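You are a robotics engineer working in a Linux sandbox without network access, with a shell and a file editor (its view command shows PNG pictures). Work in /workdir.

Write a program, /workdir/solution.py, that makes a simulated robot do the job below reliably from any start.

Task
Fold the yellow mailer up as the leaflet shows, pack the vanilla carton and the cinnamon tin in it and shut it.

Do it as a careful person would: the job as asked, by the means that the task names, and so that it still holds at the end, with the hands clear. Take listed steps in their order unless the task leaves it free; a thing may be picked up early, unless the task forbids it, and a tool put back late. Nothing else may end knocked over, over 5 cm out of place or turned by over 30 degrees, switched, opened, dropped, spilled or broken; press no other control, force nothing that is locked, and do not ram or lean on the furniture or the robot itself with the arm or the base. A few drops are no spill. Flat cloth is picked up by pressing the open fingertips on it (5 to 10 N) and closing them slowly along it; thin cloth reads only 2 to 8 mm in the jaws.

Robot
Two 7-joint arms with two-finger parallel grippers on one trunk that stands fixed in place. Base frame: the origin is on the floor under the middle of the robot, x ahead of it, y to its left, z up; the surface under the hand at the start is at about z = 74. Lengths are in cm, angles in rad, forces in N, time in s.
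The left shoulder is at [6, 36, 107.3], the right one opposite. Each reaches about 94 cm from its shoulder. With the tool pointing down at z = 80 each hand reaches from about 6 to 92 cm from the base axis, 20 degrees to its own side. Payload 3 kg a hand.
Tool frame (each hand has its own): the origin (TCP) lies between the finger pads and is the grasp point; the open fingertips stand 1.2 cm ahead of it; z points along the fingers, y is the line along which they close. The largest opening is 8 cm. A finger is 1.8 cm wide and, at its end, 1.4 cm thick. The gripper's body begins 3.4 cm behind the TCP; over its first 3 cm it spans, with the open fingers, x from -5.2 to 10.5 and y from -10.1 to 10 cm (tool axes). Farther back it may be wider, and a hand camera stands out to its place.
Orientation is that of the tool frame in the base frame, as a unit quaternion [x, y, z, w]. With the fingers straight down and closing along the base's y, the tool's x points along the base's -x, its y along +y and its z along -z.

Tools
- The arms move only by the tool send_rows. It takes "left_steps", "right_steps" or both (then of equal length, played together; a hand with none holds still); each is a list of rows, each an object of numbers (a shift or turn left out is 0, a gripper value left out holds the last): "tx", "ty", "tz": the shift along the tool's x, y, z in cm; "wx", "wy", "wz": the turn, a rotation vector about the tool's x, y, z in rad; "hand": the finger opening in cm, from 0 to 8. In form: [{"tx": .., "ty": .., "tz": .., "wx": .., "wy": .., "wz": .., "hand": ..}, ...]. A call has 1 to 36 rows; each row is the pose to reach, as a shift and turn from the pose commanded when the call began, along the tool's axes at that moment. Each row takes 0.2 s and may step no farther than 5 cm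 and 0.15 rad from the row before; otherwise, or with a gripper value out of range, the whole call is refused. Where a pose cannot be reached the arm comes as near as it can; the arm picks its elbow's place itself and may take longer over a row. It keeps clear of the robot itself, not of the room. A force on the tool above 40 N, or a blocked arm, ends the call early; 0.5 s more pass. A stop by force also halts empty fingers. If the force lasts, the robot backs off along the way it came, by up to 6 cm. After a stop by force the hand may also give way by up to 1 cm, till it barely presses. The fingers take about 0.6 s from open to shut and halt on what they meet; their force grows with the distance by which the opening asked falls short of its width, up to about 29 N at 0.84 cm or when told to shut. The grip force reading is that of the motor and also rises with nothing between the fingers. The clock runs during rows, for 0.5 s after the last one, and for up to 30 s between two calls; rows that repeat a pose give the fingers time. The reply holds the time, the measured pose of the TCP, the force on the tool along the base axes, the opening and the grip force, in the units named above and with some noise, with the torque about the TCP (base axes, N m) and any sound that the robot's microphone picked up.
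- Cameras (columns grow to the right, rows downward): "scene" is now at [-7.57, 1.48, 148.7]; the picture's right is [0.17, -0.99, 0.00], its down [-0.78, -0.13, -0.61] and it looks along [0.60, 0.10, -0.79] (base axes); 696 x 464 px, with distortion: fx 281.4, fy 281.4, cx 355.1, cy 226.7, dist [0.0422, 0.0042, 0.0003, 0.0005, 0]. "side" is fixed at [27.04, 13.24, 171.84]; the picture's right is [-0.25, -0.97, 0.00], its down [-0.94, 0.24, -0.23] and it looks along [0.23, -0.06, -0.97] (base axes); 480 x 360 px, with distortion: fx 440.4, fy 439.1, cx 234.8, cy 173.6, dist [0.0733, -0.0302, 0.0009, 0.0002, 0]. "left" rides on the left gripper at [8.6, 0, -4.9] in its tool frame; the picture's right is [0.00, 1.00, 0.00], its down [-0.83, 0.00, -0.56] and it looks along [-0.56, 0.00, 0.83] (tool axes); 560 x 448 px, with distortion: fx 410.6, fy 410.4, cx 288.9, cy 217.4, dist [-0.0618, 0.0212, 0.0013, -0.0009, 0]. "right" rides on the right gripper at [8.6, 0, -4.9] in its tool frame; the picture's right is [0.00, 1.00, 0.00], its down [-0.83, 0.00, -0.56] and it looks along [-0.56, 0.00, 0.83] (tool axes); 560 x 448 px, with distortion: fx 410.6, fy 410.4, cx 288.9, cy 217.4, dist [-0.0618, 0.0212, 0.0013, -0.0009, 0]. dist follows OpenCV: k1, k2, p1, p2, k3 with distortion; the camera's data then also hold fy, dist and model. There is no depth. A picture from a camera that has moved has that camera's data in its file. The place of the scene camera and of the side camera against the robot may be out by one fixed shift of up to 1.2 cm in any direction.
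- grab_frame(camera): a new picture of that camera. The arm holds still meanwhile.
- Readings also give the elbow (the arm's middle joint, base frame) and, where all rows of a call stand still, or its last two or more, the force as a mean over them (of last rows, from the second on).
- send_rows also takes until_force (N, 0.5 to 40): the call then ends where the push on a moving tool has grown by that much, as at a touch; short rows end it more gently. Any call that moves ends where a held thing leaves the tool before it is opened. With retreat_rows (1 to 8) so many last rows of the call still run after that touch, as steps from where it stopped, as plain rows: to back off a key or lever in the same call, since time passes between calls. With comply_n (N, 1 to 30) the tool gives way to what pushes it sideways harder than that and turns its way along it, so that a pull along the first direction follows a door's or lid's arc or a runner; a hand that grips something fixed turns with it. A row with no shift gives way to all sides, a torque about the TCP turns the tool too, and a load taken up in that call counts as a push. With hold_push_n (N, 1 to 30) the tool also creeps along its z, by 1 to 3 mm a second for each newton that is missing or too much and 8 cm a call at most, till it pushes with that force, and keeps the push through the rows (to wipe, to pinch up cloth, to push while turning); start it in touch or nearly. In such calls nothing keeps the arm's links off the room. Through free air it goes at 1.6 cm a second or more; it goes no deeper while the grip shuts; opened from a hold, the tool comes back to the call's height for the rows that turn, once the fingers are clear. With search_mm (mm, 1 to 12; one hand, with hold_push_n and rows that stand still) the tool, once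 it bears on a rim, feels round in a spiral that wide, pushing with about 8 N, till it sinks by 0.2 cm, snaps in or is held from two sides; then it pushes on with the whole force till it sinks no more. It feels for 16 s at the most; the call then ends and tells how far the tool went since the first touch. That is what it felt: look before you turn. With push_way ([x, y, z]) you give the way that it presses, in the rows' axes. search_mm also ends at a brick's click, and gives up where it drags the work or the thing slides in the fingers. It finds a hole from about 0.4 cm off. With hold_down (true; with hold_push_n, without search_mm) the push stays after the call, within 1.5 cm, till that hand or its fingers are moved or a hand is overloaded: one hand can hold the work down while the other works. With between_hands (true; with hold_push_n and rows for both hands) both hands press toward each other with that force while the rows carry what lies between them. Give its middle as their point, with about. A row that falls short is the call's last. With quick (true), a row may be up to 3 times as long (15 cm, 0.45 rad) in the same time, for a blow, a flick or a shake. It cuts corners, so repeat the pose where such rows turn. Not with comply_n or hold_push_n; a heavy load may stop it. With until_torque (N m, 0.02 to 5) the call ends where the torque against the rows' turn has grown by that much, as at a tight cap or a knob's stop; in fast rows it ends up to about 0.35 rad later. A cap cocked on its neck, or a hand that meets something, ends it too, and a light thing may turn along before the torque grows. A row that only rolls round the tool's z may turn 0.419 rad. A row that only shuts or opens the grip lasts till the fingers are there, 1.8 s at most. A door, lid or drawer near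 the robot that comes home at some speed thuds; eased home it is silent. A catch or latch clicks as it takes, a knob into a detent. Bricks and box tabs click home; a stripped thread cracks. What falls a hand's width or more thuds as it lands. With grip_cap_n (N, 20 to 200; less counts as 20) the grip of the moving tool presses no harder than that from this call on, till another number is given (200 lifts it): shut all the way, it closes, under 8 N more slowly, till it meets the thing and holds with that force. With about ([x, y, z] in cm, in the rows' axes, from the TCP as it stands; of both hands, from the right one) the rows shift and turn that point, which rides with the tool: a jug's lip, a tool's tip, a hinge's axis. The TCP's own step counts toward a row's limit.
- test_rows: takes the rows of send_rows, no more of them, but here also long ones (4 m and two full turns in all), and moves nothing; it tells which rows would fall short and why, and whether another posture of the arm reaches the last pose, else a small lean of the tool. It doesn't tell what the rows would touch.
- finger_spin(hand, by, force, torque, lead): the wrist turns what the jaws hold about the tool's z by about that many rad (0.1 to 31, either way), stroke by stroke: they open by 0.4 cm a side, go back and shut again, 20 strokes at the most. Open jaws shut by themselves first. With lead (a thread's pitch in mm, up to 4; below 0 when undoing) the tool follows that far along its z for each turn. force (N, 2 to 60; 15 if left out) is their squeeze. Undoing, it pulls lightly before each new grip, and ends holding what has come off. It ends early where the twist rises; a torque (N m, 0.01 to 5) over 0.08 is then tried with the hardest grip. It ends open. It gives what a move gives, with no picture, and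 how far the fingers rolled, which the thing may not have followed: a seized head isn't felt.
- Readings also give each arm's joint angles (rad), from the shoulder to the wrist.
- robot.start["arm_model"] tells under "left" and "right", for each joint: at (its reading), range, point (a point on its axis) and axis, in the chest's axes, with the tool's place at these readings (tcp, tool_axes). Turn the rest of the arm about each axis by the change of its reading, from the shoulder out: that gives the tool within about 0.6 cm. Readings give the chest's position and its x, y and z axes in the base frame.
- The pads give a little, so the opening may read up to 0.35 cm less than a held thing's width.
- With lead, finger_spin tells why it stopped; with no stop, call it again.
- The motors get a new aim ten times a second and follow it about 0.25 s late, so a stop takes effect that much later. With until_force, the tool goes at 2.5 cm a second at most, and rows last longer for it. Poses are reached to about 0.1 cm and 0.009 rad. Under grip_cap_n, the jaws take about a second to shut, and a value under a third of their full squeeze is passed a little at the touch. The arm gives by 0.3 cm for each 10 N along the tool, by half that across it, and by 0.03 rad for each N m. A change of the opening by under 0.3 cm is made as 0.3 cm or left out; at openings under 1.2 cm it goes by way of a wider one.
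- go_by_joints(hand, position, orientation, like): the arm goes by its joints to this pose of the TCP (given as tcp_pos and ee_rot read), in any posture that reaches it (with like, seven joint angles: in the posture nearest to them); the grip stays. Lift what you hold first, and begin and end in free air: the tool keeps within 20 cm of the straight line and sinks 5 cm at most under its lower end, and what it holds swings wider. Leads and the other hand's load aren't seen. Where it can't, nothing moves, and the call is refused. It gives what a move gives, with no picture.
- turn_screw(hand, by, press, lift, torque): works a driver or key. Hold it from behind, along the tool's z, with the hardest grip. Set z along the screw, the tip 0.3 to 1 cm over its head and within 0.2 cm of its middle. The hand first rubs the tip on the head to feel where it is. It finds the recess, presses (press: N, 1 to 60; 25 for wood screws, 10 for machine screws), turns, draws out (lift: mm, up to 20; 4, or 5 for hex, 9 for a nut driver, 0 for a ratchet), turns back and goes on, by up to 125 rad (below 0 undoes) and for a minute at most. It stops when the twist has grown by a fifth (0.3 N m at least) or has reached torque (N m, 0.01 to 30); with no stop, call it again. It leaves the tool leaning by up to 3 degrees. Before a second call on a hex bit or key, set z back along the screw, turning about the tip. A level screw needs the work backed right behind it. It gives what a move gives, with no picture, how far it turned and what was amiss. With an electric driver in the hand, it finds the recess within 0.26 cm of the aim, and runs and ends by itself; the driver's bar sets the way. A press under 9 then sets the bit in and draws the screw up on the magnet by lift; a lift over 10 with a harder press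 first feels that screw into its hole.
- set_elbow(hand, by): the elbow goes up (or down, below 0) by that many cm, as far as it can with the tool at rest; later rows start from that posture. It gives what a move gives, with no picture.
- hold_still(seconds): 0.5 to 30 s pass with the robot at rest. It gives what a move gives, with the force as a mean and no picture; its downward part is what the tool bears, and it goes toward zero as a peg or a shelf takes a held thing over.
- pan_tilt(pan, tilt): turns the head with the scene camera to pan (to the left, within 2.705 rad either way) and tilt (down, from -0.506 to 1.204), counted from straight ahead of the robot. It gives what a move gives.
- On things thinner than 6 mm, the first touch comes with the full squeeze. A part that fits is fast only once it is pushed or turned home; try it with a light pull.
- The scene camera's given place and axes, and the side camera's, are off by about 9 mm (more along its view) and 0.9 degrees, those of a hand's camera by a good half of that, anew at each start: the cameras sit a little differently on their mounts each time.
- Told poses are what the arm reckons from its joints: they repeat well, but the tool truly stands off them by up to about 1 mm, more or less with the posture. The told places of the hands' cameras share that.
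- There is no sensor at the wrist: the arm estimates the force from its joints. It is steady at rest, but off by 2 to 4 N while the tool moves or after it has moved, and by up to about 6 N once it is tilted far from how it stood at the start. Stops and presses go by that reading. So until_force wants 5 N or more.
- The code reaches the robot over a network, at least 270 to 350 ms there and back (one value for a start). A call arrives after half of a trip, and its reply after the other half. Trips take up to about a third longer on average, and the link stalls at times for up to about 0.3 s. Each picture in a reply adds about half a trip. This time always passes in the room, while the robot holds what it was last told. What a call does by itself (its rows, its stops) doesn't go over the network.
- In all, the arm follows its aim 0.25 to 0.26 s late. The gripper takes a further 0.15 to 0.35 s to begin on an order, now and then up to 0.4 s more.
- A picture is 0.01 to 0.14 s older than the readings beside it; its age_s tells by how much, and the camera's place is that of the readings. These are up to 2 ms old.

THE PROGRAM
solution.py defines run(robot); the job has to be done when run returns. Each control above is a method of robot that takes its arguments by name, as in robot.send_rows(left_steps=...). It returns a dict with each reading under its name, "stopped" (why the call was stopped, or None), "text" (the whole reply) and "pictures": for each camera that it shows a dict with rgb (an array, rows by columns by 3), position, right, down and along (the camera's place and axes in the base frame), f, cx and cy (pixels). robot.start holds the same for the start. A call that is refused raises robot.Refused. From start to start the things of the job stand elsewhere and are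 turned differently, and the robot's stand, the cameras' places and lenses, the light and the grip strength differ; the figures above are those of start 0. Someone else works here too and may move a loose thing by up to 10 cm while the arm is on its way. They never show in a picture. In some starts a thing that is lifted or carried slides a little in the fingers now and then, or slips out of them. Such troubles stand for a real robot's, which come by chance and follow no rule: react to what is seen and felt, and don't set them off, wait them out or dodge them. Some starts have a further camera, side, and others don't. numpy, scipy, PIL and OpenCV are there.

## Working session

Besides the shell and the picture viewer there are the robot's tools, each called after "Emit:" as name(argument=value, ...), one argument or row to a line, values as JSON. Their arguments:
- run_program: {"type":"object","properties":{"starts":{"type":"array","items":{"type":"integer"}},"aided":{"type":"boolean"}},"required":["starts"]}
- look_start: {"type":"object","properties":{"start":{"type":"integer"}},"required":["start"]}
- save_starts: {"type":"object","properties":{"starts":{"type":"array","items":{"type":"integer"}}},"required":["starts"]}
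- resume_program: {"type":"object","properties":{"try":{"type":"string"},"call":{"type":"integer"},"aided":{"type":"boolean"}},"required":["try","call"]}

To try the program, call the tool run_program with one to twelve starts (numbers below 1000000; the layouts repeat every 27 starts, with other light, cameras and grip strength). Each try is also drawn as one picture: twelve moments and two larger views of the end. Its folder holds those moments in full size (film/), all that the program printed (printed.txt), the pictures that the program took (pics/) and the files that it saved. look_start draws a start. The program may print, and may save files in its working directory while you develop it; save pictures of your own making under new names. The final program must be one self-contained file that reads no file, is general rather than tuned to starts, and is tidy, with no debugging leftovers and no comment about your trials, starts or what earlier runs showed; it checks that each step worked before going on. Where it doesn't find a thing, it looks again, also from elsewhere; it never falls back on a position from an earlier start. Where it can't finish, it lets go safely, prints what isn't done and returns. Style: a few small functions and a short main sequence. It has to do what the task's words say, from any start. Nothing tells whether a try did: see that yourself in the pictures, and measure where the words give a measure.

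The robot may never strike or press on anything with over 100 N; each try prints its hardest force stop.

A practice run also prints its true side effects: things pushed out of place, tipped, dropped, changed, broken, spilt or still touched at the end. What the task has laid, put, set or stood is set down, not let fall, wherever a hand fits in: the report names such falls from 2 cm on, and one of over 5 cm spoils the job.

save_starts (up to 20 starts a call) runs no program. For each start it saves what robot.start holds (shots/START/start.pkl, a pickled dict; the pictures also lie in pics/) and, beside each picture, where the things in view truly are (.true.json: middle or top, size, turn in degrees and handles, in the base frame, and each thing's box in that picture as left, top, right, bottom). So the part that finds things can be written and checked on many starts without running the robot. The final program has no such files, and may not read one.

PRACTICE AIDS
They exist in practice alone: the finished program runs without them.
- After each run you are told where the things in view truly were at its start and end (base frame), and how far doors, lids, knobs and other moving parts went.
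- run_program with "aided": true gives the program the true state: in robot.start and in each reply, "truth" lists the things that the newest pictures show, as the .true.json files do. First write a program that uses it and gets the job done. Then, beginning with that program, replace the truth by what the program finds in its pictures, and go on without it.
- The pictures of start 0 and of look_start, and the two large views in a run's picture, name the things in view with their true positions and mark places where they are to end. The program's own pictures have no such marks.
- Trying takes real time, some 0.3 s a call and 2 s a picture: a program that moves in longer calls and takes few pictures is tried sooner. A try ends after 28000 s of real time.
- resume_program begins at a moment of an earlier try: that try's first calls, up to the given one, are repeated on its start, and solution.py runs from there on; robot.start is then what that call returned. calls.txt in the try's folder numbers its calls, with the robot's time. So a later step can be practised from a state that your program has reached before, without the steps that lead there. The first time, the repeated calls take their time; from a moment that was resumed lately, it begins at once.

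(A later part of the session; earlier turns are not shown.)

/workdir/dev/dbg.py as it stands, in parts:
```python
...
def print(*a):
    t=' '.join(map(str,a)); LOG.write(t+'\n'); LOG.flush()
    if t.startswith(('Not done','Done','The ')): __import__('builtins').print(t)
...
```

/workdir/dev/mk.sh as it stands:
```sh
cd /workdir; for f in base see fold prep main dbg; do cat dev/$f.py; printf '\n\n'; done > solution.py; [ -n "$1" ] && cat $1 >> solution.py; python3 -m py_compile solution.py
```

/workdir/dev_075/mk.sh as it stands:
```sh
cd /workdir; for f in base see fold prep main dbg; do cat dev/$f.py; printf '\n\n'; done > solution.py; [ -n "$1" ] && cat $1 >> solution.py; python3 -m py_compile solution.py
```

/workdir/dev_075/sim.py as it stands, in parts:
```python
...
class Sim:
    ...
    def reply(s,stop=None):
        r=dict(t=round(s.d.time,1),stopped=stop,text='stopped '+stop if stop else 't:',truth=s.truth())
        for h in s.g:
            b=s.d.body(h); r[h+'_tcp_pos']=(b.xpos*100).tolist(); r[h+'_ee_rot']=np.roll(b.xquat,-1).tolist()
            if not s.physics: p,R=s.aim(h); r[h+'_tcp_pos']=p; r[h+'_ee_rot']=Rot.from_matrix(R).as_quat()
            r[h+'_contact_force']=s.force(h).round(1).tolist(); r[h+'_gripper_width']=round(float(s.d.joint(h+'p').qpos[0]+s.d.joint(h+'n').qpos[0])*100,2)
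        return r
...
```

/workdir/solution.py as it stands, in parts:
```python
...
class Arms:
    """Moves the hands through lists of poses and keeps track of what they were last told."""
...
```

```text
truly, at the start (base frame, cm): yellow mailer middle [62.3, 0.5, 74.1], turned -136.0 degrees; vanilla carton middle [56.1, 32.0, 74.8], turned -135.0 degrees; yellow mailer inside top [62.5, 0.2, 74.3], turned -136.0 degrees; cinnamon tin middle [54.5, -24.8, 74.8], turned -134.0 degrees; shredding drum middle [62.5, -39.5, 79.5], turned -90.0 degrees; yellow mailer right inner wall middle [49.2, -12.3, 74.1], turned to 0.0 degrees (shut 90.0, open 0.0); yellow mailer right back ear middle [60.2, -13.0, 74.1], turned to 0.0 degrees (shut 90.0, open 0.0); yellow mailer right wall top middle [51.5, -10.1, 74.1], turned to 0.0 degrees (shut 90.0, open 0.0); yellow dish middle [52.0, -39.0, 76.1], turned -90.0 degrees; yellow mailer right lid wing middle [66.8, -18.3, 74.1], turned to 0.0 degrees (shut 90.0, open 0.0); yellow mailer right outer wall middle [53.8, -7.8, 74.1], turned to -0.0 degrees (shut 90.0, open 0.0); grater housing middle [72.5, -39.0, 79.0], turned -90.0 degrees; yellow mailer right front ear middle [48.7, -1.2, 74.1], turned to -0.0 degrees (shut 90.0, open 0.0); yellow mailer back wall middle [68.1, -5.5, 74.1], turned to -0.0 degrees (shut 90.0, open 0.0); yellow mailer lid middle [73.8, -11.3, 74.1], turned to -0.0 degrees (shut 90.0, open 0.0); grater column middle [53.5, -51.0, 77.7], turned -90.0 degrees
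truly, at the end (base frame, cm): yellow mailer middle [54.5, 4.4, 74.1], turned -85.0 degrees; vanilla carton middle [54.3, 7.5, 75.1], turned -172.0 degrees; yellow mailer inside top [54.9, 4.5, 74.3], turned -85.0 degrees; cinnamon tin middle [55.3, 1.0, 75.1], turned -175.0 degrees; shredding drum middle [62.5, -39.5, 79.5], turned -90.0 degrees; grater housing middle [72.5, -39.0, 79.0], turned -90.0 degrees; yellow dish middle [52.0, -39.0, 76.1], turned -90.0 degrees; grater column middle [53.5, -51.0, 77.7], turned -90.0 degrees; hinge pin middle [65.7, 56.5, 74.8], turned -90.0 degrees; cheddar chunk middle [53.5, -60.0, 76.1], turned -90.0 degrees; grater base middle [68.5, -58.0, 76.0], turned -90.0 degrees; heat dial middle [75.5, 53.5, 74.8], turned -90.0 degrees; yellow mailer left wall top middle [53.7, 12.9, 80.0], turned to 92.0 degrees (shut 90.0, open 0.0); yellow mailer left back ear middle [56.7, 13.2, 76.9], turned to 89.5 degrees (shut 90.0, open 0.0); yellow mailer left outer wall middle [53.7, 13.3, 77.1], turned to 89.5 degrees (shut 90.0, open 0.0); yellow mailer left inner wall middle [53.8, 12.5, 77.1], turned to 87.3 degrees (shut 90.0, open 0.0)
truly, parts that move: yellow mailer right inner wall turns from 90 (shut) to 0 (open) degrees: 0 at the start, 0 to 111 on the way, 85.6 at the end; yellow mailer right back ear turns from 90 (shut) to 0 (open) degrees: 0 at the start, 0 to 150.4 on the way, 89.5 at the end; yellow mailer right wall top turns from 90 (shut) to 0 (open) degrees: 0 at the start, 0 to 98.5 on the way, 93.7 at the end; yellow mailer right lid wing turns from 90 (shut) to 0 (open) degrees: 0 at the start, -3.6 to 172 on the way, 95.2 at the end; yellow mailer right outer wall turns from 90 (shut) to 0 (open) degrees: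 -0 at the start, -2.7 to 90.4 on the way, 89.6 at the end; yellow mailer right front ear turns from 90 (shut) to 0 (open) degrees: -0 at the start, -0 to 162.7 on the way, 89.5 at the end; yellow mailer back wall turns from 90 (shut) to 0 (open) degrees: -0 at the start, -0 to 137.8 on the way, 91.1 at the end; yellow mailer lid turns from 90 (shut) to 0 (open) degrees: -0 at the start, -1.4 to 91.4 on the way, 91.4 at the end
Done: the mailer is folded, packed and shut.

start 13513: the program ran to its end; ended at 794 s after 325 calls; force stops 0; side effects: none; picture: runs/100_start13513/film.png
truly, at the start (base frame, cm): yellow mailer middle [60.3, 8.0, 74.1], turned 134.0 degrees; vanilla carton middle [76.7, 20.5, 74.8], turned -155.0 degrees; yellow mailer inside top [60.0, 7.7, 74.3], turned 134.0 degrees; cinnamon tin middle [68.3, -32.4, 74.8], turned -90.0 degrees; yellow mailer left lid wing middle [55.3, -10.6, 74.1], turned to 0.0 degrees (shut 90.0, open 0.0); shredding drum middle [62.5, -49.5, 79.5], turned -90.0 degrees; yellow mailer tuck flap middle [42.9, -9.0, 74.1], turned to -0.0 degrees (shut 90.0, open 0.0); yellow mailer left back ear middle [62.0, -5.5, 74.1], turned to 0.0 degrees (shut 90.0, open 0.0); yellow dish middle [52.0, -49.0, 76.1], turned -90.0 degrees; yellow mailer lid middle [48.5, -3.5, 74.1], turned to -0.0 degrees (shut 90.0, open 0.0); drip tray middle [66.7, 56.0, 75.0], turned -90.0 degrees; grater housing middle [72.5, -49.0, 79.0], turned -90.0 degrees; yellow mailer left inner wall middle [73.1, -5.1, 74.1], turned to 0.0 degrees (shut 90.0, open 0.0); yellow mailer back wall middle [54.3, 2.2, 74.1], turned to -0.0 degrees (shut 90.0, open 0.0); yellow mailer left wall top middle [70.9, -2.8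, 74.1], turned to 0.0 degrees (shut 90.0, open 0.0); yellow mailer left outer wall middle [68.6, -0.4, 74.1], turned to -0.0 degrees (shut 90.0, open 0.0)
truly, at the end (base frame, cm): yellow mailer middle [54.6, -2.0, 74.1], turned -90.0 degrees; vanilla carton middle [55.5, 1.1, 75.1], turned -180.0 degrees; yellow mailer inside top [55.0, -2.0, 74.3], turned -90.0 degrees; cinnamon tin middle [54.7, -5.2, 75.1], turned -179.0 degrees; shredding drum middle [62.5, -49.5, 79.5], turned -90.0 degrees; hinge pin middle [65.7, 46.5, 74.8], turned -90.0 degrees; grater housing middle [72.5, -49.0, 79.0], turned -90.0 degrees; yellow dish middle [52.0, -49.0, 76.1], turned -90.0 degrees; heat dial middle [75.5, 43.5, 74.8], turned -90.0 degrees; drip tray middle [66.7, 56.0, 75.0], turned -90.0 degrees; grater column middle [53.5, -61.0, 77.7], turned -90.0 degrees; overflow ring middle [82.0, 53.5, 74.5], turned -90.0 degrees; yellow mailer right wall top middle [54.6, -10.6, 80.0], turned to 93.8 degrees (shut 90.0, open 0.0); yellow mailer right outer wall middle [54.6, -10.9, 77.1], turned to 89.6 degrees (shut 90.0, open 0.0); yellow mailer right back ear middle [57.6, -10.5, 76.9], turned to 89.5 degrees (shut 90.0, open 0.0); yellow mailer right inner wall middle [54.6, -10.2, 77.1], turned to 85.5 degrees (shut 90.0, open 0.0)
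truly, parts that move: yellow mailer left lid wing turns from 90 (shut) to 0 (open) degrees: 0 at the start, 0 to 172 on the way, 95.9 at the end; yellow mailer tuck flap turns from 90 (shut) to 0 (open) degrees: -0 at the start, -0 to 112.6 on the way, 88.2 at the end; yellow mailer left back ear turns from 90 (shut) to 0 (open) degrees: 0 at the start, -0.1 to 156.8 on the way, 89.5 at the end; yellow mailer lid turns from 90 (shut) to 0 (open) degrees: -0 at the start, -0 to 91.3 on the way, 91.3 at the end; yellow mailer left inner wall turns from 90 (shut) to 0 (open) degrees: 0 at the start, 0 to 107.7 on the way, 87.4 at the end; yellow mailer back wall turns from 90 (shut) to 0 (open) degrees: -0 at the start, -0.1 to 98.5 on the way, 91.2 at the end; yellow mailer left wall top turns from 90 (shut) to 0 (open) degrees: 0 at the start, 0 to 99.1 on the way, 91.9 at the end; yellow mailer left outer wall turns from 90 (shut) to 0 (open) degrees: -0 at the start, -2.6 to 90.4 on the way, 89.5 at the end
Done: the mailer is folded, packed and shut.

start 13517: the program ran to its end; ended at 715 s after 290 calls; force stops 0; side effects: none; picture: runs/100_start13517/film.png
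truly, at the start (base frame, cm): yellow mailer middle [52.0, 3.0, 74.1], turned -115.0 degrees; vanilla carton middle [67.7, 26.1, 74.8], turned 8.0 degrees; yellow mailer inside top [52.4, 2.8, 74.3], turned -115.0 degrees; cinnamon tin middle [69.2, -25.2, 74.8], turned -102.0 degrees; yellow mailer left inner wall middle [59.9, 19.5, 74.1], turned to 0.0 degrees (shut 90.0, open 0.0); yellow mailer left front ear middle [49.2, 16.3, 74.1], turned to -0.0 degrees (shut 90.0, open 0.0); yellow mailer left wall top middle [58.5, 16.6, 74.1], turned to 0.0 degrees (shut 90.0, open 0.0); yellow mailer right lid wing middle [62.7, -13.1, 74.1], turned to 0.0 degrees (shut 90.0, open 0.0); yellow mailer left outer wall middle [57.1, 13.6, 74.1], turned to -0.0 degrees (shut 90.0, open 0.0); yellow mailer right back ear middle [54.7, -10.4, 74.1], turned to 0.0 degrees (shut 90.0, open 0.0); yellow mailer lid middle [66.9, -4.2, 74.1], turned to -0.0 degrees (shut 90.0, open 0.0); yellow mailer tuck flap middle [74.0, -7.5, 74.1], turned to -0.0 degrees (shut 90.0, open 0.0); yellow mailer right wall top middle [45.5, -10.7, 74.1], turned to 0.0 degrees (shut 90.0, open 0.0); yellow mailer left back ear middle [64.1, 9.2, 74.1], turned to 0.0 degrees (shut 90.0, open 0.0); yellow mailer front wall middle [44.5, 6.5, 74.1], turned to 0.0 degrees (shut 90.0, open 0.0); yellow mailer right inner wall middle [44.1, -13.6, 74.1], turned to 0.0 degrees (shut 90.0, open 0.0)
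truly, at the end (base frame, cm): yellow mailer middle [49.8, -0.5, 74.2], turned -88.0 degrees; vanilla carton middle [50.6, 2.6, 75.2], turned 3.0 degrees; yellow mailer inside top [50.2, -0.5, 74.3], turned -88.0 degrees; cinnamon tin middle [50.4, -3.7, 75.2], turned -177.0 degrees; shredding drum middle [57.5, -44.5, 79.5], turned -90.0 degrees; grater housing middle [67.5, -44.0, 79.0], turned -90.0 degrees; hinge pin middle [60.7, 51.5, 74.8], turned -90.0 degrees; yellow dish middle [47.0, -44.0, 76.1], turned -90.0 degrees; heat dial middle [70.5, 48.5, 74.8], turned -90.0 degrees; grater column middle [48.5, -56.0, 77.7], turned -90.0 degrees; drip tray middle [61.7, 61.0, 75.0], turned -90.0 degrees; grater base middle [63.5, -63.0, 76.0], turned -90.0 degrees; overflow ring middle [77.0, 58.5, 74.5], turned -90.0 degrees; cheddar chunk middle [48.5, -65.0, 76.1], turned -90.0 degrees; yellow mailer right wall top middle [50.1, -9.0, 80.0], turned to 94.9 degrees (shut 90.0, open 0.0); yellow mailer right back ear middle [53.1, -8.9, 76.9], turned to 89.5 degrees (shut 90.0, open 0.0)
truly, parts that move: yellow mailer left inner wall turns from 90 (shut) to 0 (open) degrees: 0 at the start, 0 to 108.7 on the way, 87.3 at the end; yellow mailer left front ear turns from 90 (shut) to 0 (open) degrees: -0 at the start, -0 to 163.7 on the way, 89.5 at the end; yellow mailer left wall top turns from 90 (shut) to 0 (open) degrees: 0 at the start, 0 to 99.2 on the way, 92 at the end; yellow mailer right lid wing turns from 90 (shut) to 0 (open) degrees: 0 at the start, 0 to 172 on the way, 95.8 at the end; yellow mailer left outer wall turns from 90 (shut) to 0 (open) degrees: -0 at the start, -2.5 to 90.4 on the way, 89.5 at the end; yellow mailer right back ear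 turns from 90 (shut) to 0 (open) degrees: 0 at the start, 0 to 150.9 on the way, 89.5 at the end; yellow mailer lid turns from 90 (shut) to 0 (open) degrees: -0 at the start, -0 to 91.5 on the way, 91.5 at the end; yellow mailer tuck flap turns from 90 (shut) to 0 (open) degrees: -0 at the start, -0 to 114.9 on the way, 88.1 at the end
Done: the mailer is folded, packed and shut.

start 13520: the program ran to its end; ended at 835 s after 330 calls; force stops 0; side effects: none; picture: runs/100_start13520/film.png
truly, at the start (base frame, cm): yellow mailer middle [44.5, -8.7, 74.1], turned -81.0 degrees; vanilla carton middle [53.9, 17.1, 74.8], turned 95.0 degrees; yellow mailer inside top [44.9, -8.6, 74.3], turned -81.0 degrees; cinnamon tin middle [58.1, -24.6, 74.8], turned 17.0 degrees; yellow mailer right inner wall middle [47.4, -26.8, 74.1], turned to 0.0 degrees (shut 90.0, open 0.0); shredding drum middle [52.5, -54.5, 79.5], turned -90.0 degrees; yellow mailer right wall top middle [46.9, -23.6, 74.1], turned to 0.0 degrees (shut 90.0, open 0.0); grater housing middle [62.5, -54.0, 79.0], turned -90.0 degrees; yellow mailer right outer wall middle [46.4, -20.3, 74.1], turned to -0.0 degrees (shut 90.0, open 0.0); yellow mailer right back ear middle [54.4, -18.1, 74.1], turned to 0.0 degrees (shut 90.0, open 0.0); yellow dish middle [42.0, -54.0, 76.1], turned -90.0 degrees; yellow mailer right front ear middle [38.1, -20.7, 74.1], turned to -0.0 degrees (shut 90.0, open 0.0); yellow mailer right lid wing middle [62.5, -15.8, 74.1], turned to 0.0 degrees (shut 90.0, open 0.0); yellow mailer left back ear middle [50.9, 3.4, 74.1], turned to 0.0 degrees (shut 90.0, open 0.0); yellow mailer left lid wing middle [59.3, 3.7, 74.1], turned to 0.0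 degrees (shut 90.0, open 0.0); yellow mailer left inner wall middle [41.6, 9.4, 74.1], turned to 0.0 degrees (shut 90.0, open 0.0)
truly, at the end (base frame, cm): yellow mailer middle [49.6, -1.9, 74.1], turned -89.0 degrees; vanilla carton middle [50.4, 1.1, 75.1], turned -179.0 degrees; yellow mailer inside top [50.0, -1.9, 74.3], turned -89.0 degrees; cinnamon tin middle [50.0, -5.1, 75.1], turned 3.0 degrees; heat dial middle [65.5, 38.5, 74.8], turned -90.0 degrees; hinge pin middle [55.7, 41.5, 74.8], turned -90.0 degrees; grater housing middle [62.5, -54.0, 79.0], turned -90.0 degrees; shredding drum middle [52.5, -54.5, 79.5], turned -90.0 degrees; drip tray middle [56.7, 51.0, 75.0], turned -90.0 degrees; overflow ring middle [72.0, 48.5, 74.5], turned -90.0 degrees; yellow dish middle [42.0, -54.0, 76.1], turned -90.0 degrees; yellow mailer right wall top middle [49.8, -10.4, 80.0], turned to 93.8 degrees (shut 90.0, open 0.0); grater column middle [43.5, -66.0, 77.7], turned -90.0 degrees; yellow mailer right back ear middle [52.8, -10.3, 76.9], turned to 89.5 degrees (shut 90.0, open 0.0); yellow mailer right outer wall middle [49.8, -10.7, 77.1], turned to 89.6 degrees (shut 90.0, open 0.0); yellow mailer right inner wall middle [49.8, -10.0, 77.1], turned to 85.4 degrees (shut 90.0, open 0.0)
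truly, parts that move: yellow mailer right inner wall turns from 90 (shut) to 0 (open) degrees: 0 at the start, 0 to 111.3 on the way, 85.4 at the end; yellow mailer right wall top turns from 90 (shut) to 0 (open) degrees: 0 at the start, 0 to 98.9 on the way, 93.8 at the end; yellow mailer right outer wall turns from 90 (shut) to 0 (open) degrees: -0 at the start, -2.5 to 90.4 on the way, 89.6 at the end; yellow mailer right back ear turns from 90 (shut) to 0 (open) degrees: 0 at the start, 0 to 147.3 on the way, 89.5 at the end; yellow mailer right front ear turns from 90 (shut) to 0 (open) degrees: -0 at the start, -0.1 to 164.8 on the way, 89.5 at the end; yellow mailer right lid wing turns from 90 (shut) to 0 (open) degrees: 0 at the start, 0 to 172 on the way, 101.5 at the end; yellow mailer left back ear turns from 90 (shut) to 0 (open) degrees: 0 at the start, -0.2 to 153.3 on the way, 89.5 at the end; yellow mailer left lid wing turns from 90 (shut) to 0 (open) degrees: 0 at the start, 0 to 172 on the way, 95.1 at the end
Done: the mailer is folded, packed and shut.

start 13523: the program ran to its end; ended at 827 s after 335 calls; force stops 0; side effects: none; picture: runs/100_start13523/film.png
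truly, at the start (base frame, cm): yellow mailer middle [52.9, -14.2, 74.1], turned 46.0 degrees; vanilla carton middle [46.6, 26.7, 74.8], turned 13.0 degrees; yellow mailer inside top [52.6, -13.9, 74.3], turned 46.0 degrees; cinnamon tin middle [39.6, -36.6, 74.8], turned -138.0 degrees; yellow mailer right lid wing middle [47.9, 4.5, 74.1], turned to 0.0 degrees (shut 90.0, open 0.0); yellow mailer right back ear middle [54.6, -0.7, 74.1], turned to 0.0 degrees (shut 90.0, open 0.0); shredding drum middle [52.5, -49.5, 79.5], turned -90.0 degrees; yellow mailer left front ear middle [51.2, -27.7, 74.1], turned to -0.0 degrees (shut 90.0, open 0.0); yellow mailer lid middle [41.0, -2.6, 74.1], turned to -0.0 degrees (shut 90.0, open 0.0); yellow mailer right wall top middle [63.4, -3.4, 74.1], turned to 0.0 degrees (shut 90.0, open 0.0); yellow mailer right inner wall middle [65.7, -1.1, 74.1], turned to 0.0 degrees (shut 90.0, open 0.0); grater housing middle [62.5, -49.0, 79.0], turned -90.0 degrees; yellow mailer right outer wall middle [61.1, -5.7, 74.1], turned to -0.0 degrees (shut 90.0, open 0.0); yellow mailer tuck flap middle [35.4, 2.8, 74.1], turned to -0.0 degrees (shut 90.0, open 0.0); yellow mailer left wall top middle [42.3, -25.0, 74.1], turned to 0.0 degrees (shut 90.0, open 0.0); yellow mailer left inner wall middle [40.1, -27.3, 74.1], turned to 0.0 degrees (shut 90.0, open 0.0)
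truly, at the end (base frame, cm): yellow mailer middle [49.9, -1.9, 74.1], turned -89.0 degrees; vanilla carton middle [50.8, 1.1, 75.1], turned 0.0 degrees; yellow mailer inside top [50.3, -1.9, 74.3], turned -89.0 degrees; cinnamon tin middle [50.4, -5.3, 75.1], turned -180.0 degrees; grater housing middle [62.5, -49.0, 79.0], turned -90.0 degrees; shredding drum middle [52.5, -49.5, 79.5], turned -90.0 degrees; heat dial middle [65.5, 43.5, 74.8], turned -90.0 degrees; hinge pin middle [55.7, 46.5, 74.8], turned -90.0 degrees; drip tray middle [56.7, 56.0, 75.0], turned -90.0 degrees; overflow ring middle [72.0, 53.5, 74.5], turned -90.0 degrees; yellow dish middle [42.0, -49.0, 76.1], turned -90.0 degrees; grater column middle [43.5, -61.0, 77.7], turned -90.0 degrees; yellow mailer right wall top middle [49.9, -10.4, 80.0], turned to 93.8 degrees (shut 90.0, open 0.0); grater base middle [58.5, -68.0, 76.0], turned -90.0 degrees; yellow mailer right back ear middle [52.9, -10.4, 76.9], turned to 89.5 degrees (shut 90.0, open 0.0); yellow mailer right outer wall middle [50.0, -10.8, 77.1], turned to 89.6 degrees (shut 90.0, open 0.0)
truly, parts that move: yellow mailer right lid wing turns from 90 (shut) to 0 (open) degrees: 0 at the start, -0.7 to 172 on the way, 96.2 at the end; yellow mailer right back ear turns from 90 (shut) to 0 (open) degrees: 0 at the start, 0 to 152 on the way, 89.5 at the end; yellow mailer left front ear turns from 90 (shut) to 0 (open) degrees: -0 at the start, -1.3 to 163.3 on the way, 89.5 at the end; yellow mailer lid turns from 90 (shut) to 0 (open) degrees: -0 at the start, -1.4 to 91.3 on the way, 91.3 at the end; yellow mailer right wall top turns from 90 (shut) to 0 (open) degrees: 0 at the start, 0 to 98.4 on the way, 93.8 at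 the end; yellow mailer right inner wall turns from 90 (shut) to 0 (open) degrees: 0 at the start, 0 to 109.6 on the way, 85.5 at the end; yellow mailer right outer wall turns from 90 (shut) to 0 (open) degrees: -0 at the start, -2.3 to 90.4 on the way, 89.6 at the end; yellow mailer tuck flap turns from 90 (shut) to 0 (open) degrees: -0 at the start, -0 to 119.1 on the way, 88.2 at the end
Done: the mailer is folded, packed and shut.

start 13526: the program ran to its end; ended at 824 s after 328 calls; force stops 0; side effects: none; picture: runs/100_start13526/film.png
truly, at the start (base frame, cm): yellow mailer middle [59.1, -6.5, 74.1], turned 16.0 degrees; vanilla carton middle [74.4, 18.3, 74.8], turned 62.0 degrees; yellow mailer inside top [58.9, -6.1, 74.3], turned 16.0 degrees; cinnamon tin middle [45.6, -25.0, 74.8], turned -71.0 degrees; yellow mailer left front ear middle [50.8, -17.3, 74.1], turned to -0.0 degrees (shut 90.0, open 0.0); yellow mailer tuck flap middle [52.5, 17.0, 74.1], turned to -0.0 degrees (shut 90.0, open 0.0); yellow mailer front wall middle [61.3, -14.5, 74.1], turned to 0.0 degrees (shut 90.0, open 0.0); yellow mailer right lid wing middle [64.1, 12.1, 74.1], turned to 0.0 degrees (shut 90.0, open 0.0); yellow mailer left outer wall middle [47.7, -9.6, 74.1], turned to -0.0 degrees (shut 90.0, open 0.0); yellow mailer left wall top middle [44.5, -10.5, 74.1], turned to -0.0 degrees (shut 90.0, open 0.0); yellow mailer left inner wall middle [41.4, -11.4, 74.1], turned to 0.0 degrees (shut 90.0, open 0.0); yellow mailer lid middle [54.6, 9.5, 74.1], turned to -0.0 degrees (shut 90.0, open 0.0); yellow mailer right back ear middle [67.3, 4.3, 74.1], turned to 0.0 degrees (shut 90.0, open 0.0); shredding drum middle [57.5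, -49.5, 79.5], turned -90.0 degrees; yellow mailer back wall middle [56.8, 1.6, 74.1], turned to -0.0 degrees (shut 90.0, open 0.0); yellow mailer left lid wing middle [45.1, 6.9, 74.1], turned to 0.0 degrees (shut 90.0, open 0.0)
truly, at the end (base frame, cm): yellow mailer middle [50.0, -1.9, 74.1], turned -90.0 degrees; vanilla carton middle [50.9, 1.2, 75.1], turned -180.0 degrees; yellow mailer inside top [50.4, -1.9, 74.3], turned -90.0 degrees; cinnamon tin middle [50.5, -5.1, 75.1], turned 180.0 degrees; shredding drum middle [57.5, -49.5, 79.5], turned -90.0 degrees; grater housing middle [67.5, -49.0, 79.0], turned -90.0 degrees; hinge pin middle [60.7, 46.5, 74.8], turned -90.0 degrees; heat dial middle [70.5, 43.5, 74.8], turned -90.0 degrees; yellow dish middle [47.0, -49.0, 76.1], turned -90.0 degrees; drip tray middle [61.7, 56.0, 75.0], turned -90.0 degrees; grater column middle [48.5, -61.0, 77.7], turned -90.0 degrees; overflow ring middle [77.0, 53.5, 74.5], turned -90.0 degrees; yellow mailer right wall top middle [50.0, -10.4, 80.0], turned to 93.7 degrees (shut 90.0, open 0.0); grater base middle [63.5, -68.0, 76.0], turned -90.0 degrees; yellow mailer right back ear middle [53.0, -10.4, 76.9], turned to 89.5 degrees (shut 90.0, open 0.0); yellow mailer right outer wall middle [50.0, -10.8, 77.1], turned to 89.5 degrees (shut 90.0, open 0.0)
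truly, parts that move: yellow mailer left front ear turns from 90 (shut) to 0 (open) degrees: -0 at the start, -1.5 to 165.2 on the way, 89.5 at the end; yellow mailer tuck flap turns from 90 (shut) to 0 (open) degrees: -0 at the start, -0 to 115.8 on the way, 88.2 at the end; yellow mailer front wall turns from 90 (shut) to 0 (open) degrees: 0 at the start, -11.8 to 91.1 on the way, 89.2 at the end; yellow mailer right lid wing turns from 90 (shut) to 0 (open) degrees: 0 at the start, 0 to 172 on the way, 95.8 at the end; yellow mailer left outer wall turns from 90 (shut) to 0 (open) degrees: -0 at the start, -2.8 to 90.4 on the way, 89.5 at the end; yellow mailer left wall top turns from 90 (shut) to 0 (open) degrees: -0 at the start, -0 to 99.2 on the way, 91.6 at the end; yellow mailer left inner wall turns from 90 (shut) to 0 (open) degrees: 0 at the start, 0 to 109.8 on the way, 87.7 at the end; yellow mailer lid turns from 90 (shut) to 0 (open) degrees: -0 at the start, -1 to 91.3 on the way, 91.3 at the end
Done: the mailer is folded, packed and shut.
```

```bash
cd /workdir; cat dev/mont.py; python3 dev/mont.py 100; cmp solution.py dev/final_v5.py && echo same; cat runs/100_*/printed.txt | sort | uniq -c; for s in runs/100_*; do grep -c "" $s/calls.txt; done | tr '\n' ' '; grep -i "force\|stop" runs/100_start13500/calls.txt | head
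```

```text
import sys,glob,json,numpy as np,cv2
run=sys.argv[1]; tiles=[]
for d in sorted(glob.glob(f'/workdir/runs/{run}_start*'),key=lambda d:int(d.split('start')[1])):
    pics=sorted(glob.glob(d+'/pics/*_scene.png')); row=[]
    last=cv2.imread(pics[-1]).astype(float); b,g,r=cv2.split(last); y=(2*g-.7*r-1.3*b)/(r+g+b+60)
    s=cv2.blur(y,(50,26)); s[:170]=0; s[330:]=0; s[:,:230]=0; s[:,470:]=0; i,j=np.unravel_index(s.argmax(),s.shape)
    for p in (pics[-4],pics[-1]):
        row.append(cv2.resize(cv2.imread(p)[i-50:i+40,j-55:j+55],None,fx=2,fy=2,interpolation=cv2.INTER_CUBIC))
    t=np.hstack(row); cv2.putText(t,d.split('start')[1],(4,20),0,.7,(255,255,255),2); tiles.append(t)
while len(tiles)%3: tiles.append(tiles[0]*0)
cv2.imwrite('/workdir/v/mont.png',np.vstack([np.hstack(tiles[k:k+3]) for k in range(0,len(tiles),3)]))
same
     12 Done: the mailer is folded, packed and shut.
314 305 310 346 344 304 338 325 290 330 335 328 
```

View /workdir/v/mont.png

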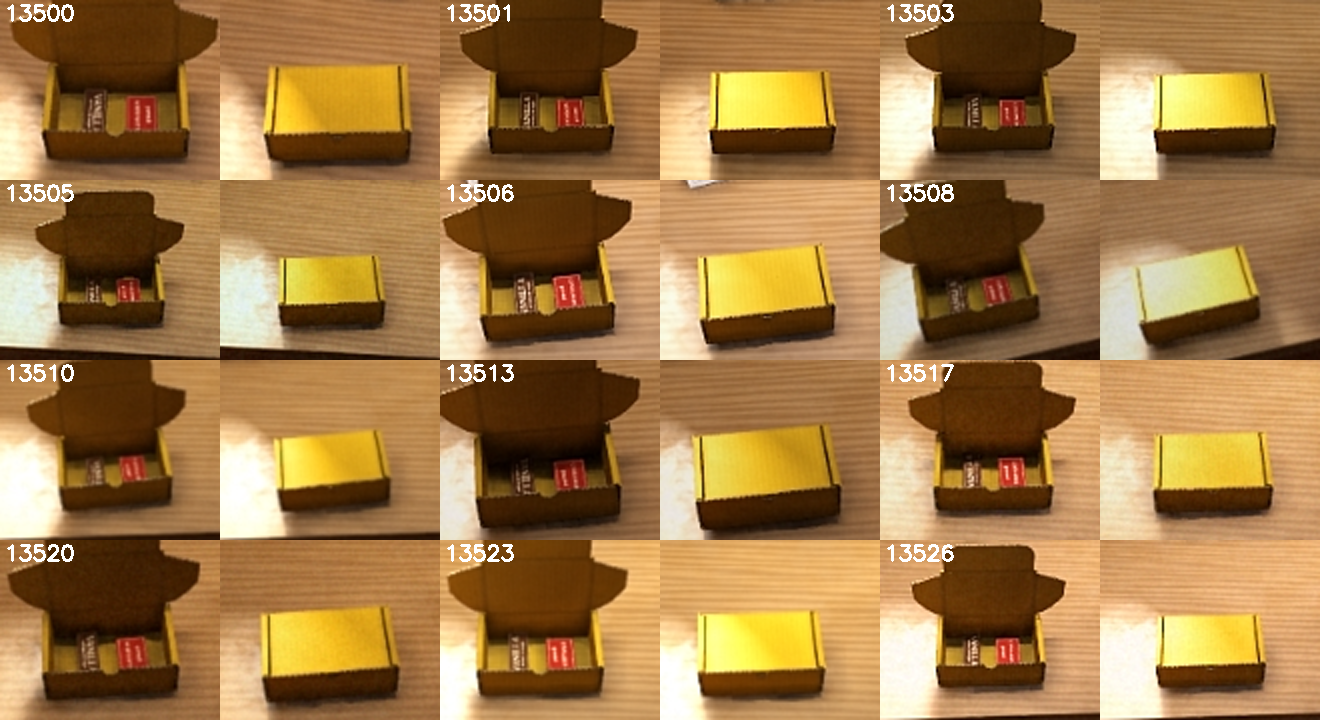

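```bash
cd /workdir; cat > dev/x16.py <<'E'
# where do force stops happen
import sys
_send=Arms._send
def send(self,ways,options):
    r=_send(self,ways,options)
    if 'passed its limit' in self.reply['text']:
        f=sys._getframe(1); n=[]
        while f and f.f_code.co_name!='run': n.append('%s:%d'%(f.f_code.co_name,f.f_lineno)); f=f.f_back
        print('FORCE',n,self.reply['text'][:900].replace('\n',' | '))
    return r
Arms._send=send
E
sh dev/mk.sh dev/x16.py
```

```text
(no output)
```

Emit:
run_program(
  starts=[13500],
)

```text
start 13500: the program ran to its end; ended at 801 s after 326 calls; force stops 0; side effects: none; picture: runs/101_start13500/film.png
truly, at the start (base frame, cm): yellow mailer middle [48.8, 6.6, 74.1], turned -48.0 degrees; vanilla carton middle [51.8, 36.4, 74.8], turned 83.0 degrees; yellow mailer inside top [49.1, 6.9, 74.3], turned -48.0 degrees; cinnamon tin middle [51.8, -21.0, 74.8], turned 1.0 degrees; yellow mailer right front ear middle [49.9, -6.9, 74.1], turned to -0.0 degrees (shut 90.0, open 0.0); yellow mailer right wall top middle [58.9, -4.6, 74.1], turned to 0.0 degrees (shut 90.0, open 0.0); yellow mailer right outer wall middle [56.7, -2.1, 74.1], turned to -0.0 degrees (shut 90.0, open 0.0); yellow mailer right inner wall middle [61.0, -7.0, 74.1], turned to 0.0 degrees (shut 90.0, open 0.0); yellow mailer front wall middle [42.6, 1.1, 74.1], turned to 0.0 degrees (shut 90.0, open 0.0); yellow mailer right back ear middle [62.1, 4.1, 74.1], turned to 0.0 degrees (shut 90.0, open 0.0); yellow mailer left lid wing middle [54.5, 25.1, 74.1], turned to 0.0 degrees (shut 90.0, open 0.0); shredding drum middle [47.5, -34.5, 79.5], turned -90.0 degrees; grater housing middle [57.5, -34.0, 79.0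], turned -90.0 degrees; yellow mailer back wall middle [55.0, 12.2, 74.1], turned to -0.0 degrees (shut 90.0, open 0.0); yellow mailer left back ear middle [47.6, 20.2, 74.1], turned to 0.0 degrees (shut 90.0, open 0.0); yellow mailer tuck flap middle [66.9, 23.0, 74.1], turned to -0.0 degrees (shut 90.0, open 0.0)
truly, at the end (base frame, cm): yellow mailer middle [46.3, 9.1, 74.1], turned -85.0 degrees; vanilla carton middle [46.5, 12.1, 75.1], turned -175.0 degrees; yellow mailer inside top [46.7, 9.1, 74.3], turned -85.0 degrees; grater housing middle [57.5, -34.0, 79.0], turned -90.0 degrees; shredding drum middle [47.5, -34.5, 79.5], turned -90.0 degrees; leaflet middle [77.4, -53.0, 87.3], turned -90.0 degrees; grater base middle [53.5, -53.0, 76.0], turned -90.0 degrees; heat dial middle [60.5, 58.5, 74.8], turned -90.0 degrees; grater column middle [38.5, -46.0, 77.7], turned -90.0 degrees; yellow mailer left wall top middle [45.5, 17.5, 80.0], turned to 92.1 degrees (shut 90.0, open 0.0); yellow mailer left back ear middle [48.5, 17.8, 76.9], turned to 89.5 degrees (shut 90.0, open 0.0); yellow dish middle [37.0, -34.0, 76.1], turned -90.0 degrees; hinge pin middle [50.7, 61.5, 74.8], turned -90.0 degrees; yellow mailer left outer wall middle [45.5, 17.9, 77.1], turned to 89.5 degrees (shut 90.0, open 0.0); yellow mailer left inner wall middle [45.6, 17.2, 77.1], turned to 87.2 degrees (shut 90.0, open 0.0); leaflet middle [84.6, 21.4, 87.3], turned -97.0 degrees
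truly, parts that move: yellow mailer right front ear turns from 90 (shut) to 0 (open) degrees: -0 at the start, -0 to 161.4 on the way, 89.5 at the end; yellow mailer right wall top turns from 90 (shut) to 0 (open) degrees: 0 at the start, 0 to 99 on the way, 93.7 at the end; yellow mailer right outer wall turns from 90 (shut) to 0 (open) degrees: -0 at the start, -2.3 to 90.4 on the way, 89.6 at the end; yellow mailer right inner wall turns from 90 (shut) to 0 (open) degrees: 0 at the start, 0 to 109.8 on the way, 85.6 at the end; yellow mailer front wall turns from 90 (shut) to 0 (open) degrees: 0 at the start, -14.6 to 90.9 on the way, 89.2 at the end; yellow mailer right back ear turns from 90 (shut) to 0 (open) degrees: 0 at the start, 0 to 154 on the way, 89.5 at the end; yellow mailer left lid wing turns from 90 (shut) to 0 (open) degrees: 0 at the start, 0 to 172 on the way, 95.5 at the end; yellow mailer back wall turns from 90 (shut) to 0 (open) degrees: -0 at the start, -0 to 138 on the way, 91.2 at the end
Done: the mailer is folded, packed and shut.
```

```bash
cd /workdir; grep "FORCE\|  ! " runs/101*/log.txt | cut -c1-1100; for n in $(grep FORCE runs/101*/log.txt | grep -o "[a-z_]*:[0-9][0-9]*'" | tr -d "'" | cut -d: -f2 | head -3); do sed -n ${n}p solution.py; done; cp dev/final_v5.py solution.py
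```

```text
  ! 416.3  ['stopped in row 3 (right hand): the held thing left the tool; the commanded pose is now the measured one']
  ! 516.9  ['stopped in row 2 (left hand): the held thing left the tool; the commanded pose is now the measured one']
```

```bash
cd /workdir && cmp solution.py dev/final_v5.py && echo same && wc solution.py && grep -n "open(\|imwrite\|truth\|pickle\|debug" solution.py | head
```

```text
same
 1399  8811 67768 solution.py
```

Emit:
run_program(
  starts=[13502,13504,13507,13509,13511,13512,13514,13515,13516,13518,13521,13525],
)

```text
start 13502: the program ran to its end; ended at 845 s after 340 calls; force stops 0; side effects: none; picture: runs/102_start13502/film.png
truly, at the start (base frame, cm): yellow mailer middle [53.1, -8.4, 74.1], turned 108.0 degrees; vanilla carton middle [62.0, 23.0, 74.8], turned -94.0 degrees; yellow mailer inside top [52.7, -8.5, 74.3], turned 108.0 degrees; cinnamon tin middle [53.4, -35.5, 74.8], turned 124.0 degrees; yellow mailer right inner wall middle [47.3, 9.0, 74.1], turned to 0.0 degrees (shut 90.0, open 0.0); yellow mailer right front ear middle [57.5, 4.5, 74.1], turned to -0.0 degrees (shut 90.0, open 0.0); yellow mailer right wall top middle [48.3, 5.9, 74.1], turned to 0.0 degrees (shut 90.0, open 0.0); yellow mailer right outer wall middle [49.4, 2.8, 74.1], turned to -0.0 degrees (shut 90.0, open 0.0); heat dial middle [65.5, 38.5, 74.8], turned -90.0 degrees; yellow mailer left lid wing middle [40.5, -23.0, 74.1], turned to 0.0 degrees (shut 90.0, open 0.0); yellow mailer left back ear middle [48.8, -21.3, 74.1], turned to 0.0 degrees (shut 90.0, open 0.0); hinge pin middle [55.7, 41.5, 74.8], turned -90.0 degrees; yellow mailer left inner wall middle [58.9, -25.8, 74.1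], turned to 0.0 degrees (shut 90.0, open 0.0); yellow mailer left wall top middle [57.9, -22.7, 74.1], turned to 0.0 degrees (shut 90.0, open 0.0); yellow mailer left outer wall middle [56.8, -19.6, 74.1], turned to -0.0 degrees (shut 90.0, open 0.0); yellow mailer right back ear middle [41.9, -0.7, 74.1], turned to 0.0 degrees (shut 90.0, open 0.0)
truly, at the end (base frame, cm): yellow mailer middle [49.6, -2.0, 74.1], turned -90.0 degrees; vanilla carton middle [49.5, 1.0, 75.1], turned 1.0 degrees; yellow mailer inside top [50.0, -2.0, 74.3], turned -90.0 degrees; heat dial middle [65.5, 38.5, 74.8], turned -90.0 degrees; hinge pin middle [55.7, 41.5, 74.8], turned -90.0 degrees; grater housing middle [62.5, -54.0, 79.0], turned -90.0 degrees; shredding drum middle [52.5, -54.5, 79.5], turned -90.0 degrees; drip tray middle [56.7, 51.0, 75.0], turned -90.0 degrees; overflow ring middle [72.0, 48.5, 74.5], turned -90.0 degrees; yellow dish middle [42.0, -54.0, 76.1], turned -90.0 degrees; yellow mailer right wall top middle [49.6, -10.5, 80.0], turned to 93.8 degrees (shut 90.0, open 0.0); grater column middle [43.5, -66.0, 77.7], turned -90.0 degrees; yellow mailer right back ear middle [52.6, -10.5, 76.9], turned to 89.5 degrees (shut 90.0, open 0.0); yellow mailer right outer wall middle [49.6, -10.9, 77.1], turned to 89.6 degrees (shut 90.0, open 0.0); yellow mailer right inner wall middle [49.6, -10.1, 77.1], turned to 85.5 degrees (shut 90.0, open 0.0); yellow mailer right lid wing middle [49.7, -9.3, 77.7], turned to 101.7 degrees (shut 90.0, open 0.0)
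truly, parts that move: yellow mailer right inner wall turns from 90 (shut) to 0 (open) degrees: 0 at the start, 0 to 110 on the way, 85.5 at the end; yellow mailer right front ear turns from 90 (shut) to 0 (open) degrees: -0 at the start, -0 to 164.3 on the way, 89.5 at the end; yellow mailer right wall top turns from 90 (shut) to 0 (open) degrees: 0 at the start, -0.2 to 97.8 on the way, 93.8 at the end; yellow mailer right outer wall turns from 90 (shut) to 0 (open) degrees: -0 at the start, -2.8 to 90.4 on the way, 89.6 at the end; yellow mailer left lid wing turns from 90 (shut) to 0 (open) degrees: 0 at the start, 0 to 172 on the way, 101.5 at the end; yellow mailer left back ear turns from 90 (shut) to 0 (open) degrees: 0 at the start, -0.4 to 158.4 on the way, 89.5 at the end; yellow mailer left inner wall turns from 90 (shut) to 0 (open) degrees: 0 at the start, 0 to 110 on the way, 87.1 at the end; yellow mailer left wall top turns from 90 (shut) to 0 (open) degrees: 0 at the start, 0 to 99.4 on the way, 92.2 at the end
Done: the mailer is folded, packed and shut.

start 13504: the program ran to its end; ended at 736 s after 302 calls; force stops 0; side effects: none; picture: runs/102_start13504/film.png
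truly, at the start (base frame, cm): yellow mailer middle [46.6, -12.7, 74.1], turned -140.0 degrees; vanilla carton middle [41.4, 9.7, 74.8], turned -146.0 degrees; yellow mailer inside top [46.9, -13.0, 74.3], turned -140.0 degrees; cinnamon tin middle [44.8, -48.4, 74.8], turned 31.0 degrees; yellow mailer right lid wing middle [49.7, -31.7, 74.1], turned to 0.0 degrees (shut 90.0, open 0.0); yellow mailer left inner wall middle [60.7, -0.9, 74.1], turned to 0.0 degrees (shut 90.0, open 0.0); yellow mailer right back ear middle [43.5, -25.9, 74.1], turned to 0.0 degrees (shut 90.0, open 0.0); yellow mailer left wall top middle [58.2, -3.0, 74.1], turned to 0.0 degrees (shut 90.0, open 0.0); yellow mailer left outer wall middle [55.7, -5.1, 74.1], turned to -0.0 degrees (shut 90.0, open 0.0); yellow mailer lid middle [57.2, -25.4, 74.1], turned to -0.0 degrees (shut 90.0, open 0.0); yellow mailer tuck flap middle [62.2, -31.4, 74.1], turned to -0.0 degrees (shut 90.0, open 0.0); yellow mailer back wall middle [52.0, -19.1, 74.1], turned to -0.0 degrees (shut 90.0, open 0.0); yellow mailer left front ear middle [49.7, 0.6, 74.1], turned to -0.0 degrees (shut 90.0, open 0.0); yellow mailer right wall top middle [35.0, -22.3, 74.1], turned to -0.0 degrees (shut 90.0, open 0.0); yellow mailer right outer wall middle [37.6, -20.2, 74.1], turned to -0.0 degrees (shut 90.0, open 0.0); yellow mailer right inner wall middle [32.5, -24.4, 74.1], turned to -0.0 degrees (shut 90.0, open 0.0)
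truly, at the end (base frame, cm): yellow mailer middle [49.9, -1.9, 74.2], turned -90.0 degrees; vanilla carton middle [50.6, 1.1, 75.2], turned -179.0 degrees; yellow mailer inside top [50.3, -1.9, 74.3], turned -90.0 degrees; cinnamon tin middle [50.2, -5.2, 75.2], turned 1.0 degrees; hinge pin middle [55.7, 36.5, 74.8], turned -90.0 degrees; drip tray middle [56.7, 46.0, 75.0], turned -90.0 degrees; heat dial middle [65.5, 33.5, 74.8], turned -90.0 degrees; overflow ring middle [72.0, 43.5, 74.5], turned -90.0 degrees; grater housing middle [62.5, -59.0, 79.0], turned -90.0 degrees; shredding drum middle [52.5, -59.5, 79.5], turned -90.0 degrees; yellow dish middle [42.0, -59.0, 76.1], turned -90.0 degrees; yellow mailer right wall top middle [49.9, -10.5, 80.0], turned to 94.9 degrees (shut 90.0, open 0.0); yellow mailer right outer wall middle [49.9, -10.8, 77.1], turned to 89.6 degrees (shut 90.0, open 0.0); yellow mailer right inner wall middle [49.9, -10.1, 77.1], turned to 85.4 degrees (shut 90.0, open 0.0); yellow mailer right front ear middle [46.8, -10.5, 77.0], turned to 89.5 degrees (shut 90.0, open 0.0); yellow mailer left wall top middle [49.9, 6.6, 80.0], turned to 92.0 degrees (shut 90.0, open 0.0)
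truly, parts that move: yellow mailer right lid wing turns from 90 (shut) to 0 (open) degrees: 0 at the start, -0.5 to 172 on the way, 93.9 at the end; yellow mailer left inner wall turns from 90 (shut) to 0 (open) degrees: 0 at the start, 0 to 109.8 on the way, 87.3 at the end; yellow mailer right back ear turns from 90 (shut) to 0 (open) degrees: 0 at the start, 0 to 150.2 on the way, 89.5 at the end; yellow mailer left wall top turns from 90 (shut) to 0 (open) degrees: 0 at the start, 0 to 99.4 on the way, 92 at the end; yellow mailer left outer wall turns from 90 (shut) to 0 (open) degrees: -0 at the start, -2.8 to 90.5 on the way, 89.5 at the end; yellow mailer lid turns from 90 (shut) to 0 (open) degrees: -0 at the start, -1.4 to 91.4 on the way, 91.4 at the end; yellow mailer tuck flap turns from 90 (shut) to 0 (open) degrees: -0 at the start, -0 to 114.1 on the way, 88.2 at the end; yellow mailer back wall turns from 90 (shut) to 0 (open) degrees: -0 at the start, -0 to 137.9 on the way, 91.1 at the end
Done: the mailer is folded, packed and shut.

start 13507: the program ran to its end; ended at 726 s after 295 calls; force stops 0; side effects: none; picture: runs/102_start13507/film.png
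truly, at the start (base frame, cm): yellow mailer middle [57.0, 0.5, 74.1], turned -120.0 degrees; vanilla carton middle [76.5, 17.2, 74.8], turned -74.0 degrees; yellow mailer inside top [57.3, 0.3, 74.3], turned -120.0 degrees; cinnamon tin middle [74.8, -32.3, 74.8], turned -144.0 degrees; yellow mailer left front ear middle [55.2, 14.0, 74.1], turned to -0.0 degrees (shut 90.0, open 0.0); yellow mailer left outer wall middle [62.8, 10.8, 74.1], turned to -0.0 degrees (shut 90.0, open 0.0); yellow mailer left wall top middle [64.4, 13.6, 74.1], turned to 0.0 degrees (shut 90.0, open 0.0); yellow mailer left inner wall middle [66.0, 16.4, 74.1], turned to 0.0 degrees (shut 90.0, open 0.0); yellow mailer front wall middle [49.7, 4.6, 74.1], turned to 0.0 degrees (shut 90.0, open 0.0); yellow mailer right inner wall middle [47.9, -15.4, 74.1], turned to 0.0 degrees (shut 90.0, open 0.0); yellow mailer left back ear middle [69.5, 5.9, 74.1], turned to 0.0 degrees (shut 90.0, open 0.0); yellow mailer right wall top middle [49.5, -12.6, 74.1], turned to 0.0 degrees (shut 90.0, open 0.0); shredding drum middle [57.5, -44.5, 79.5], turned -90.0 degrees; yellow mailer right back ear middle [58.8, -13.0, 74.1], turned to 0.0 degrees (shut 90.0, open 0.0); yellow mailer right outer wall middle [51.2, -9.8, 74.1], turned to -0.0 degrees (shut 90.0, open 0.0); yellow mailer right lid wing middle [66.6, -16.3, 74.1], turned to 0.0 degrees (shut 90.0, open 0.0)
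truly, at the end (base frame, cm): yellow mailer middle [49.7, -0.7, 74.1], turned -88.0 degrees; vanilla carton middle [50.5, 2.4, 75.1], turned 3.0 degrees; cinnamon tin middle [50.3, -3.9, 75.1], turned -176.0 degrees; shredding drum middle [57.5, -44.5, 79.5], turned -90.0 degrees; grater housing middle [67.5, -44.0, 79.0], turned -90.0 degrees; hinge pin middle [60.7, 51.5, 74.8], turned -90.0 degrees; yellow dish middle [47.0, -44.0, 76.1], turned -90.0 degrees; heat dial middle [70.5, 48.5, 74.8], turned -90.0 degrees; grater column middle [48.5, -56.0, 77.7], turned -90.0 degrees; drip tray middle [61.7, 61.0, 75.0], turned -90.0 degrees; grater base middle [63.5, -63.0, 76.0], turned -90.0 degrees; overflow ring middle [77.0, 58.5, 74.5], turned -90.0 degrees; cheddar chunk middle [48.5, -65.0, 76.1], turned -90.0 degrees; yellow mailer right wall top middle [50.1, -9.2, 80.0], turned to 94.9 degrees (shut 90.0, open 0.0); yellow mailer right outer wall middle [50.1, -9.5, 77.1], turned to 89.6 degrees (shut 90.0, open 0.0); yellow mailer left wall top middle [49.4, 7.8, 80.0], turned to 92.2 degrees (shut 90.0, open 0.0)
truly, parts that move: yellow mailer left front ear turns from 90 (shut) to 0 (open) degrees: -0 at the start, -1.5 to 166.1 on the way, 89.5 at the end; yellow mailer left outer wall turns from 90 (shut) to 0 (open) degrees: -0 at the start, -2.5 to 90.5 on the way, 89.5 at the end; yellow mailer left wall top turns from 90 (shut) to 0 (open) degrees: 0 at the start, 0 to 99.4 on the way, 92.2 at the end; yellow mailer left inner wall turns from 90 (shut) to 0 (open) degrees: 0 at the start, 0 to 109.4 on the way, 87.1 at the end; yellow mailer front wall turns from 90 (shut) to 0 (open) degrees: 0 at the start, -11.6 to 91.1 on the way, 89.3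 at the end; yellow mailer right inner wall turns from 90 (shut) to 0 (open) degrees: 0 at the start, 0 to 109.9 on the way, 85.4 at the end; yellow mailer left back ear turns from 90 (shut) to 0 (open) degrees: 0 at the start, -0.1 to 157.4 on the way, 89.5 at the end; yellow mailer right wall top turns from 90 (shut) to 0 (open) degrees: 0 at the start, 0 to 95 on the way, 94.9 at the end
Done: the mailer is folded, packed and shut.

start 13509: the program ran to its end; ended at 872 s after 361 calls; force stops 0; side effects: none; picture: runs/102_start13509/film.png
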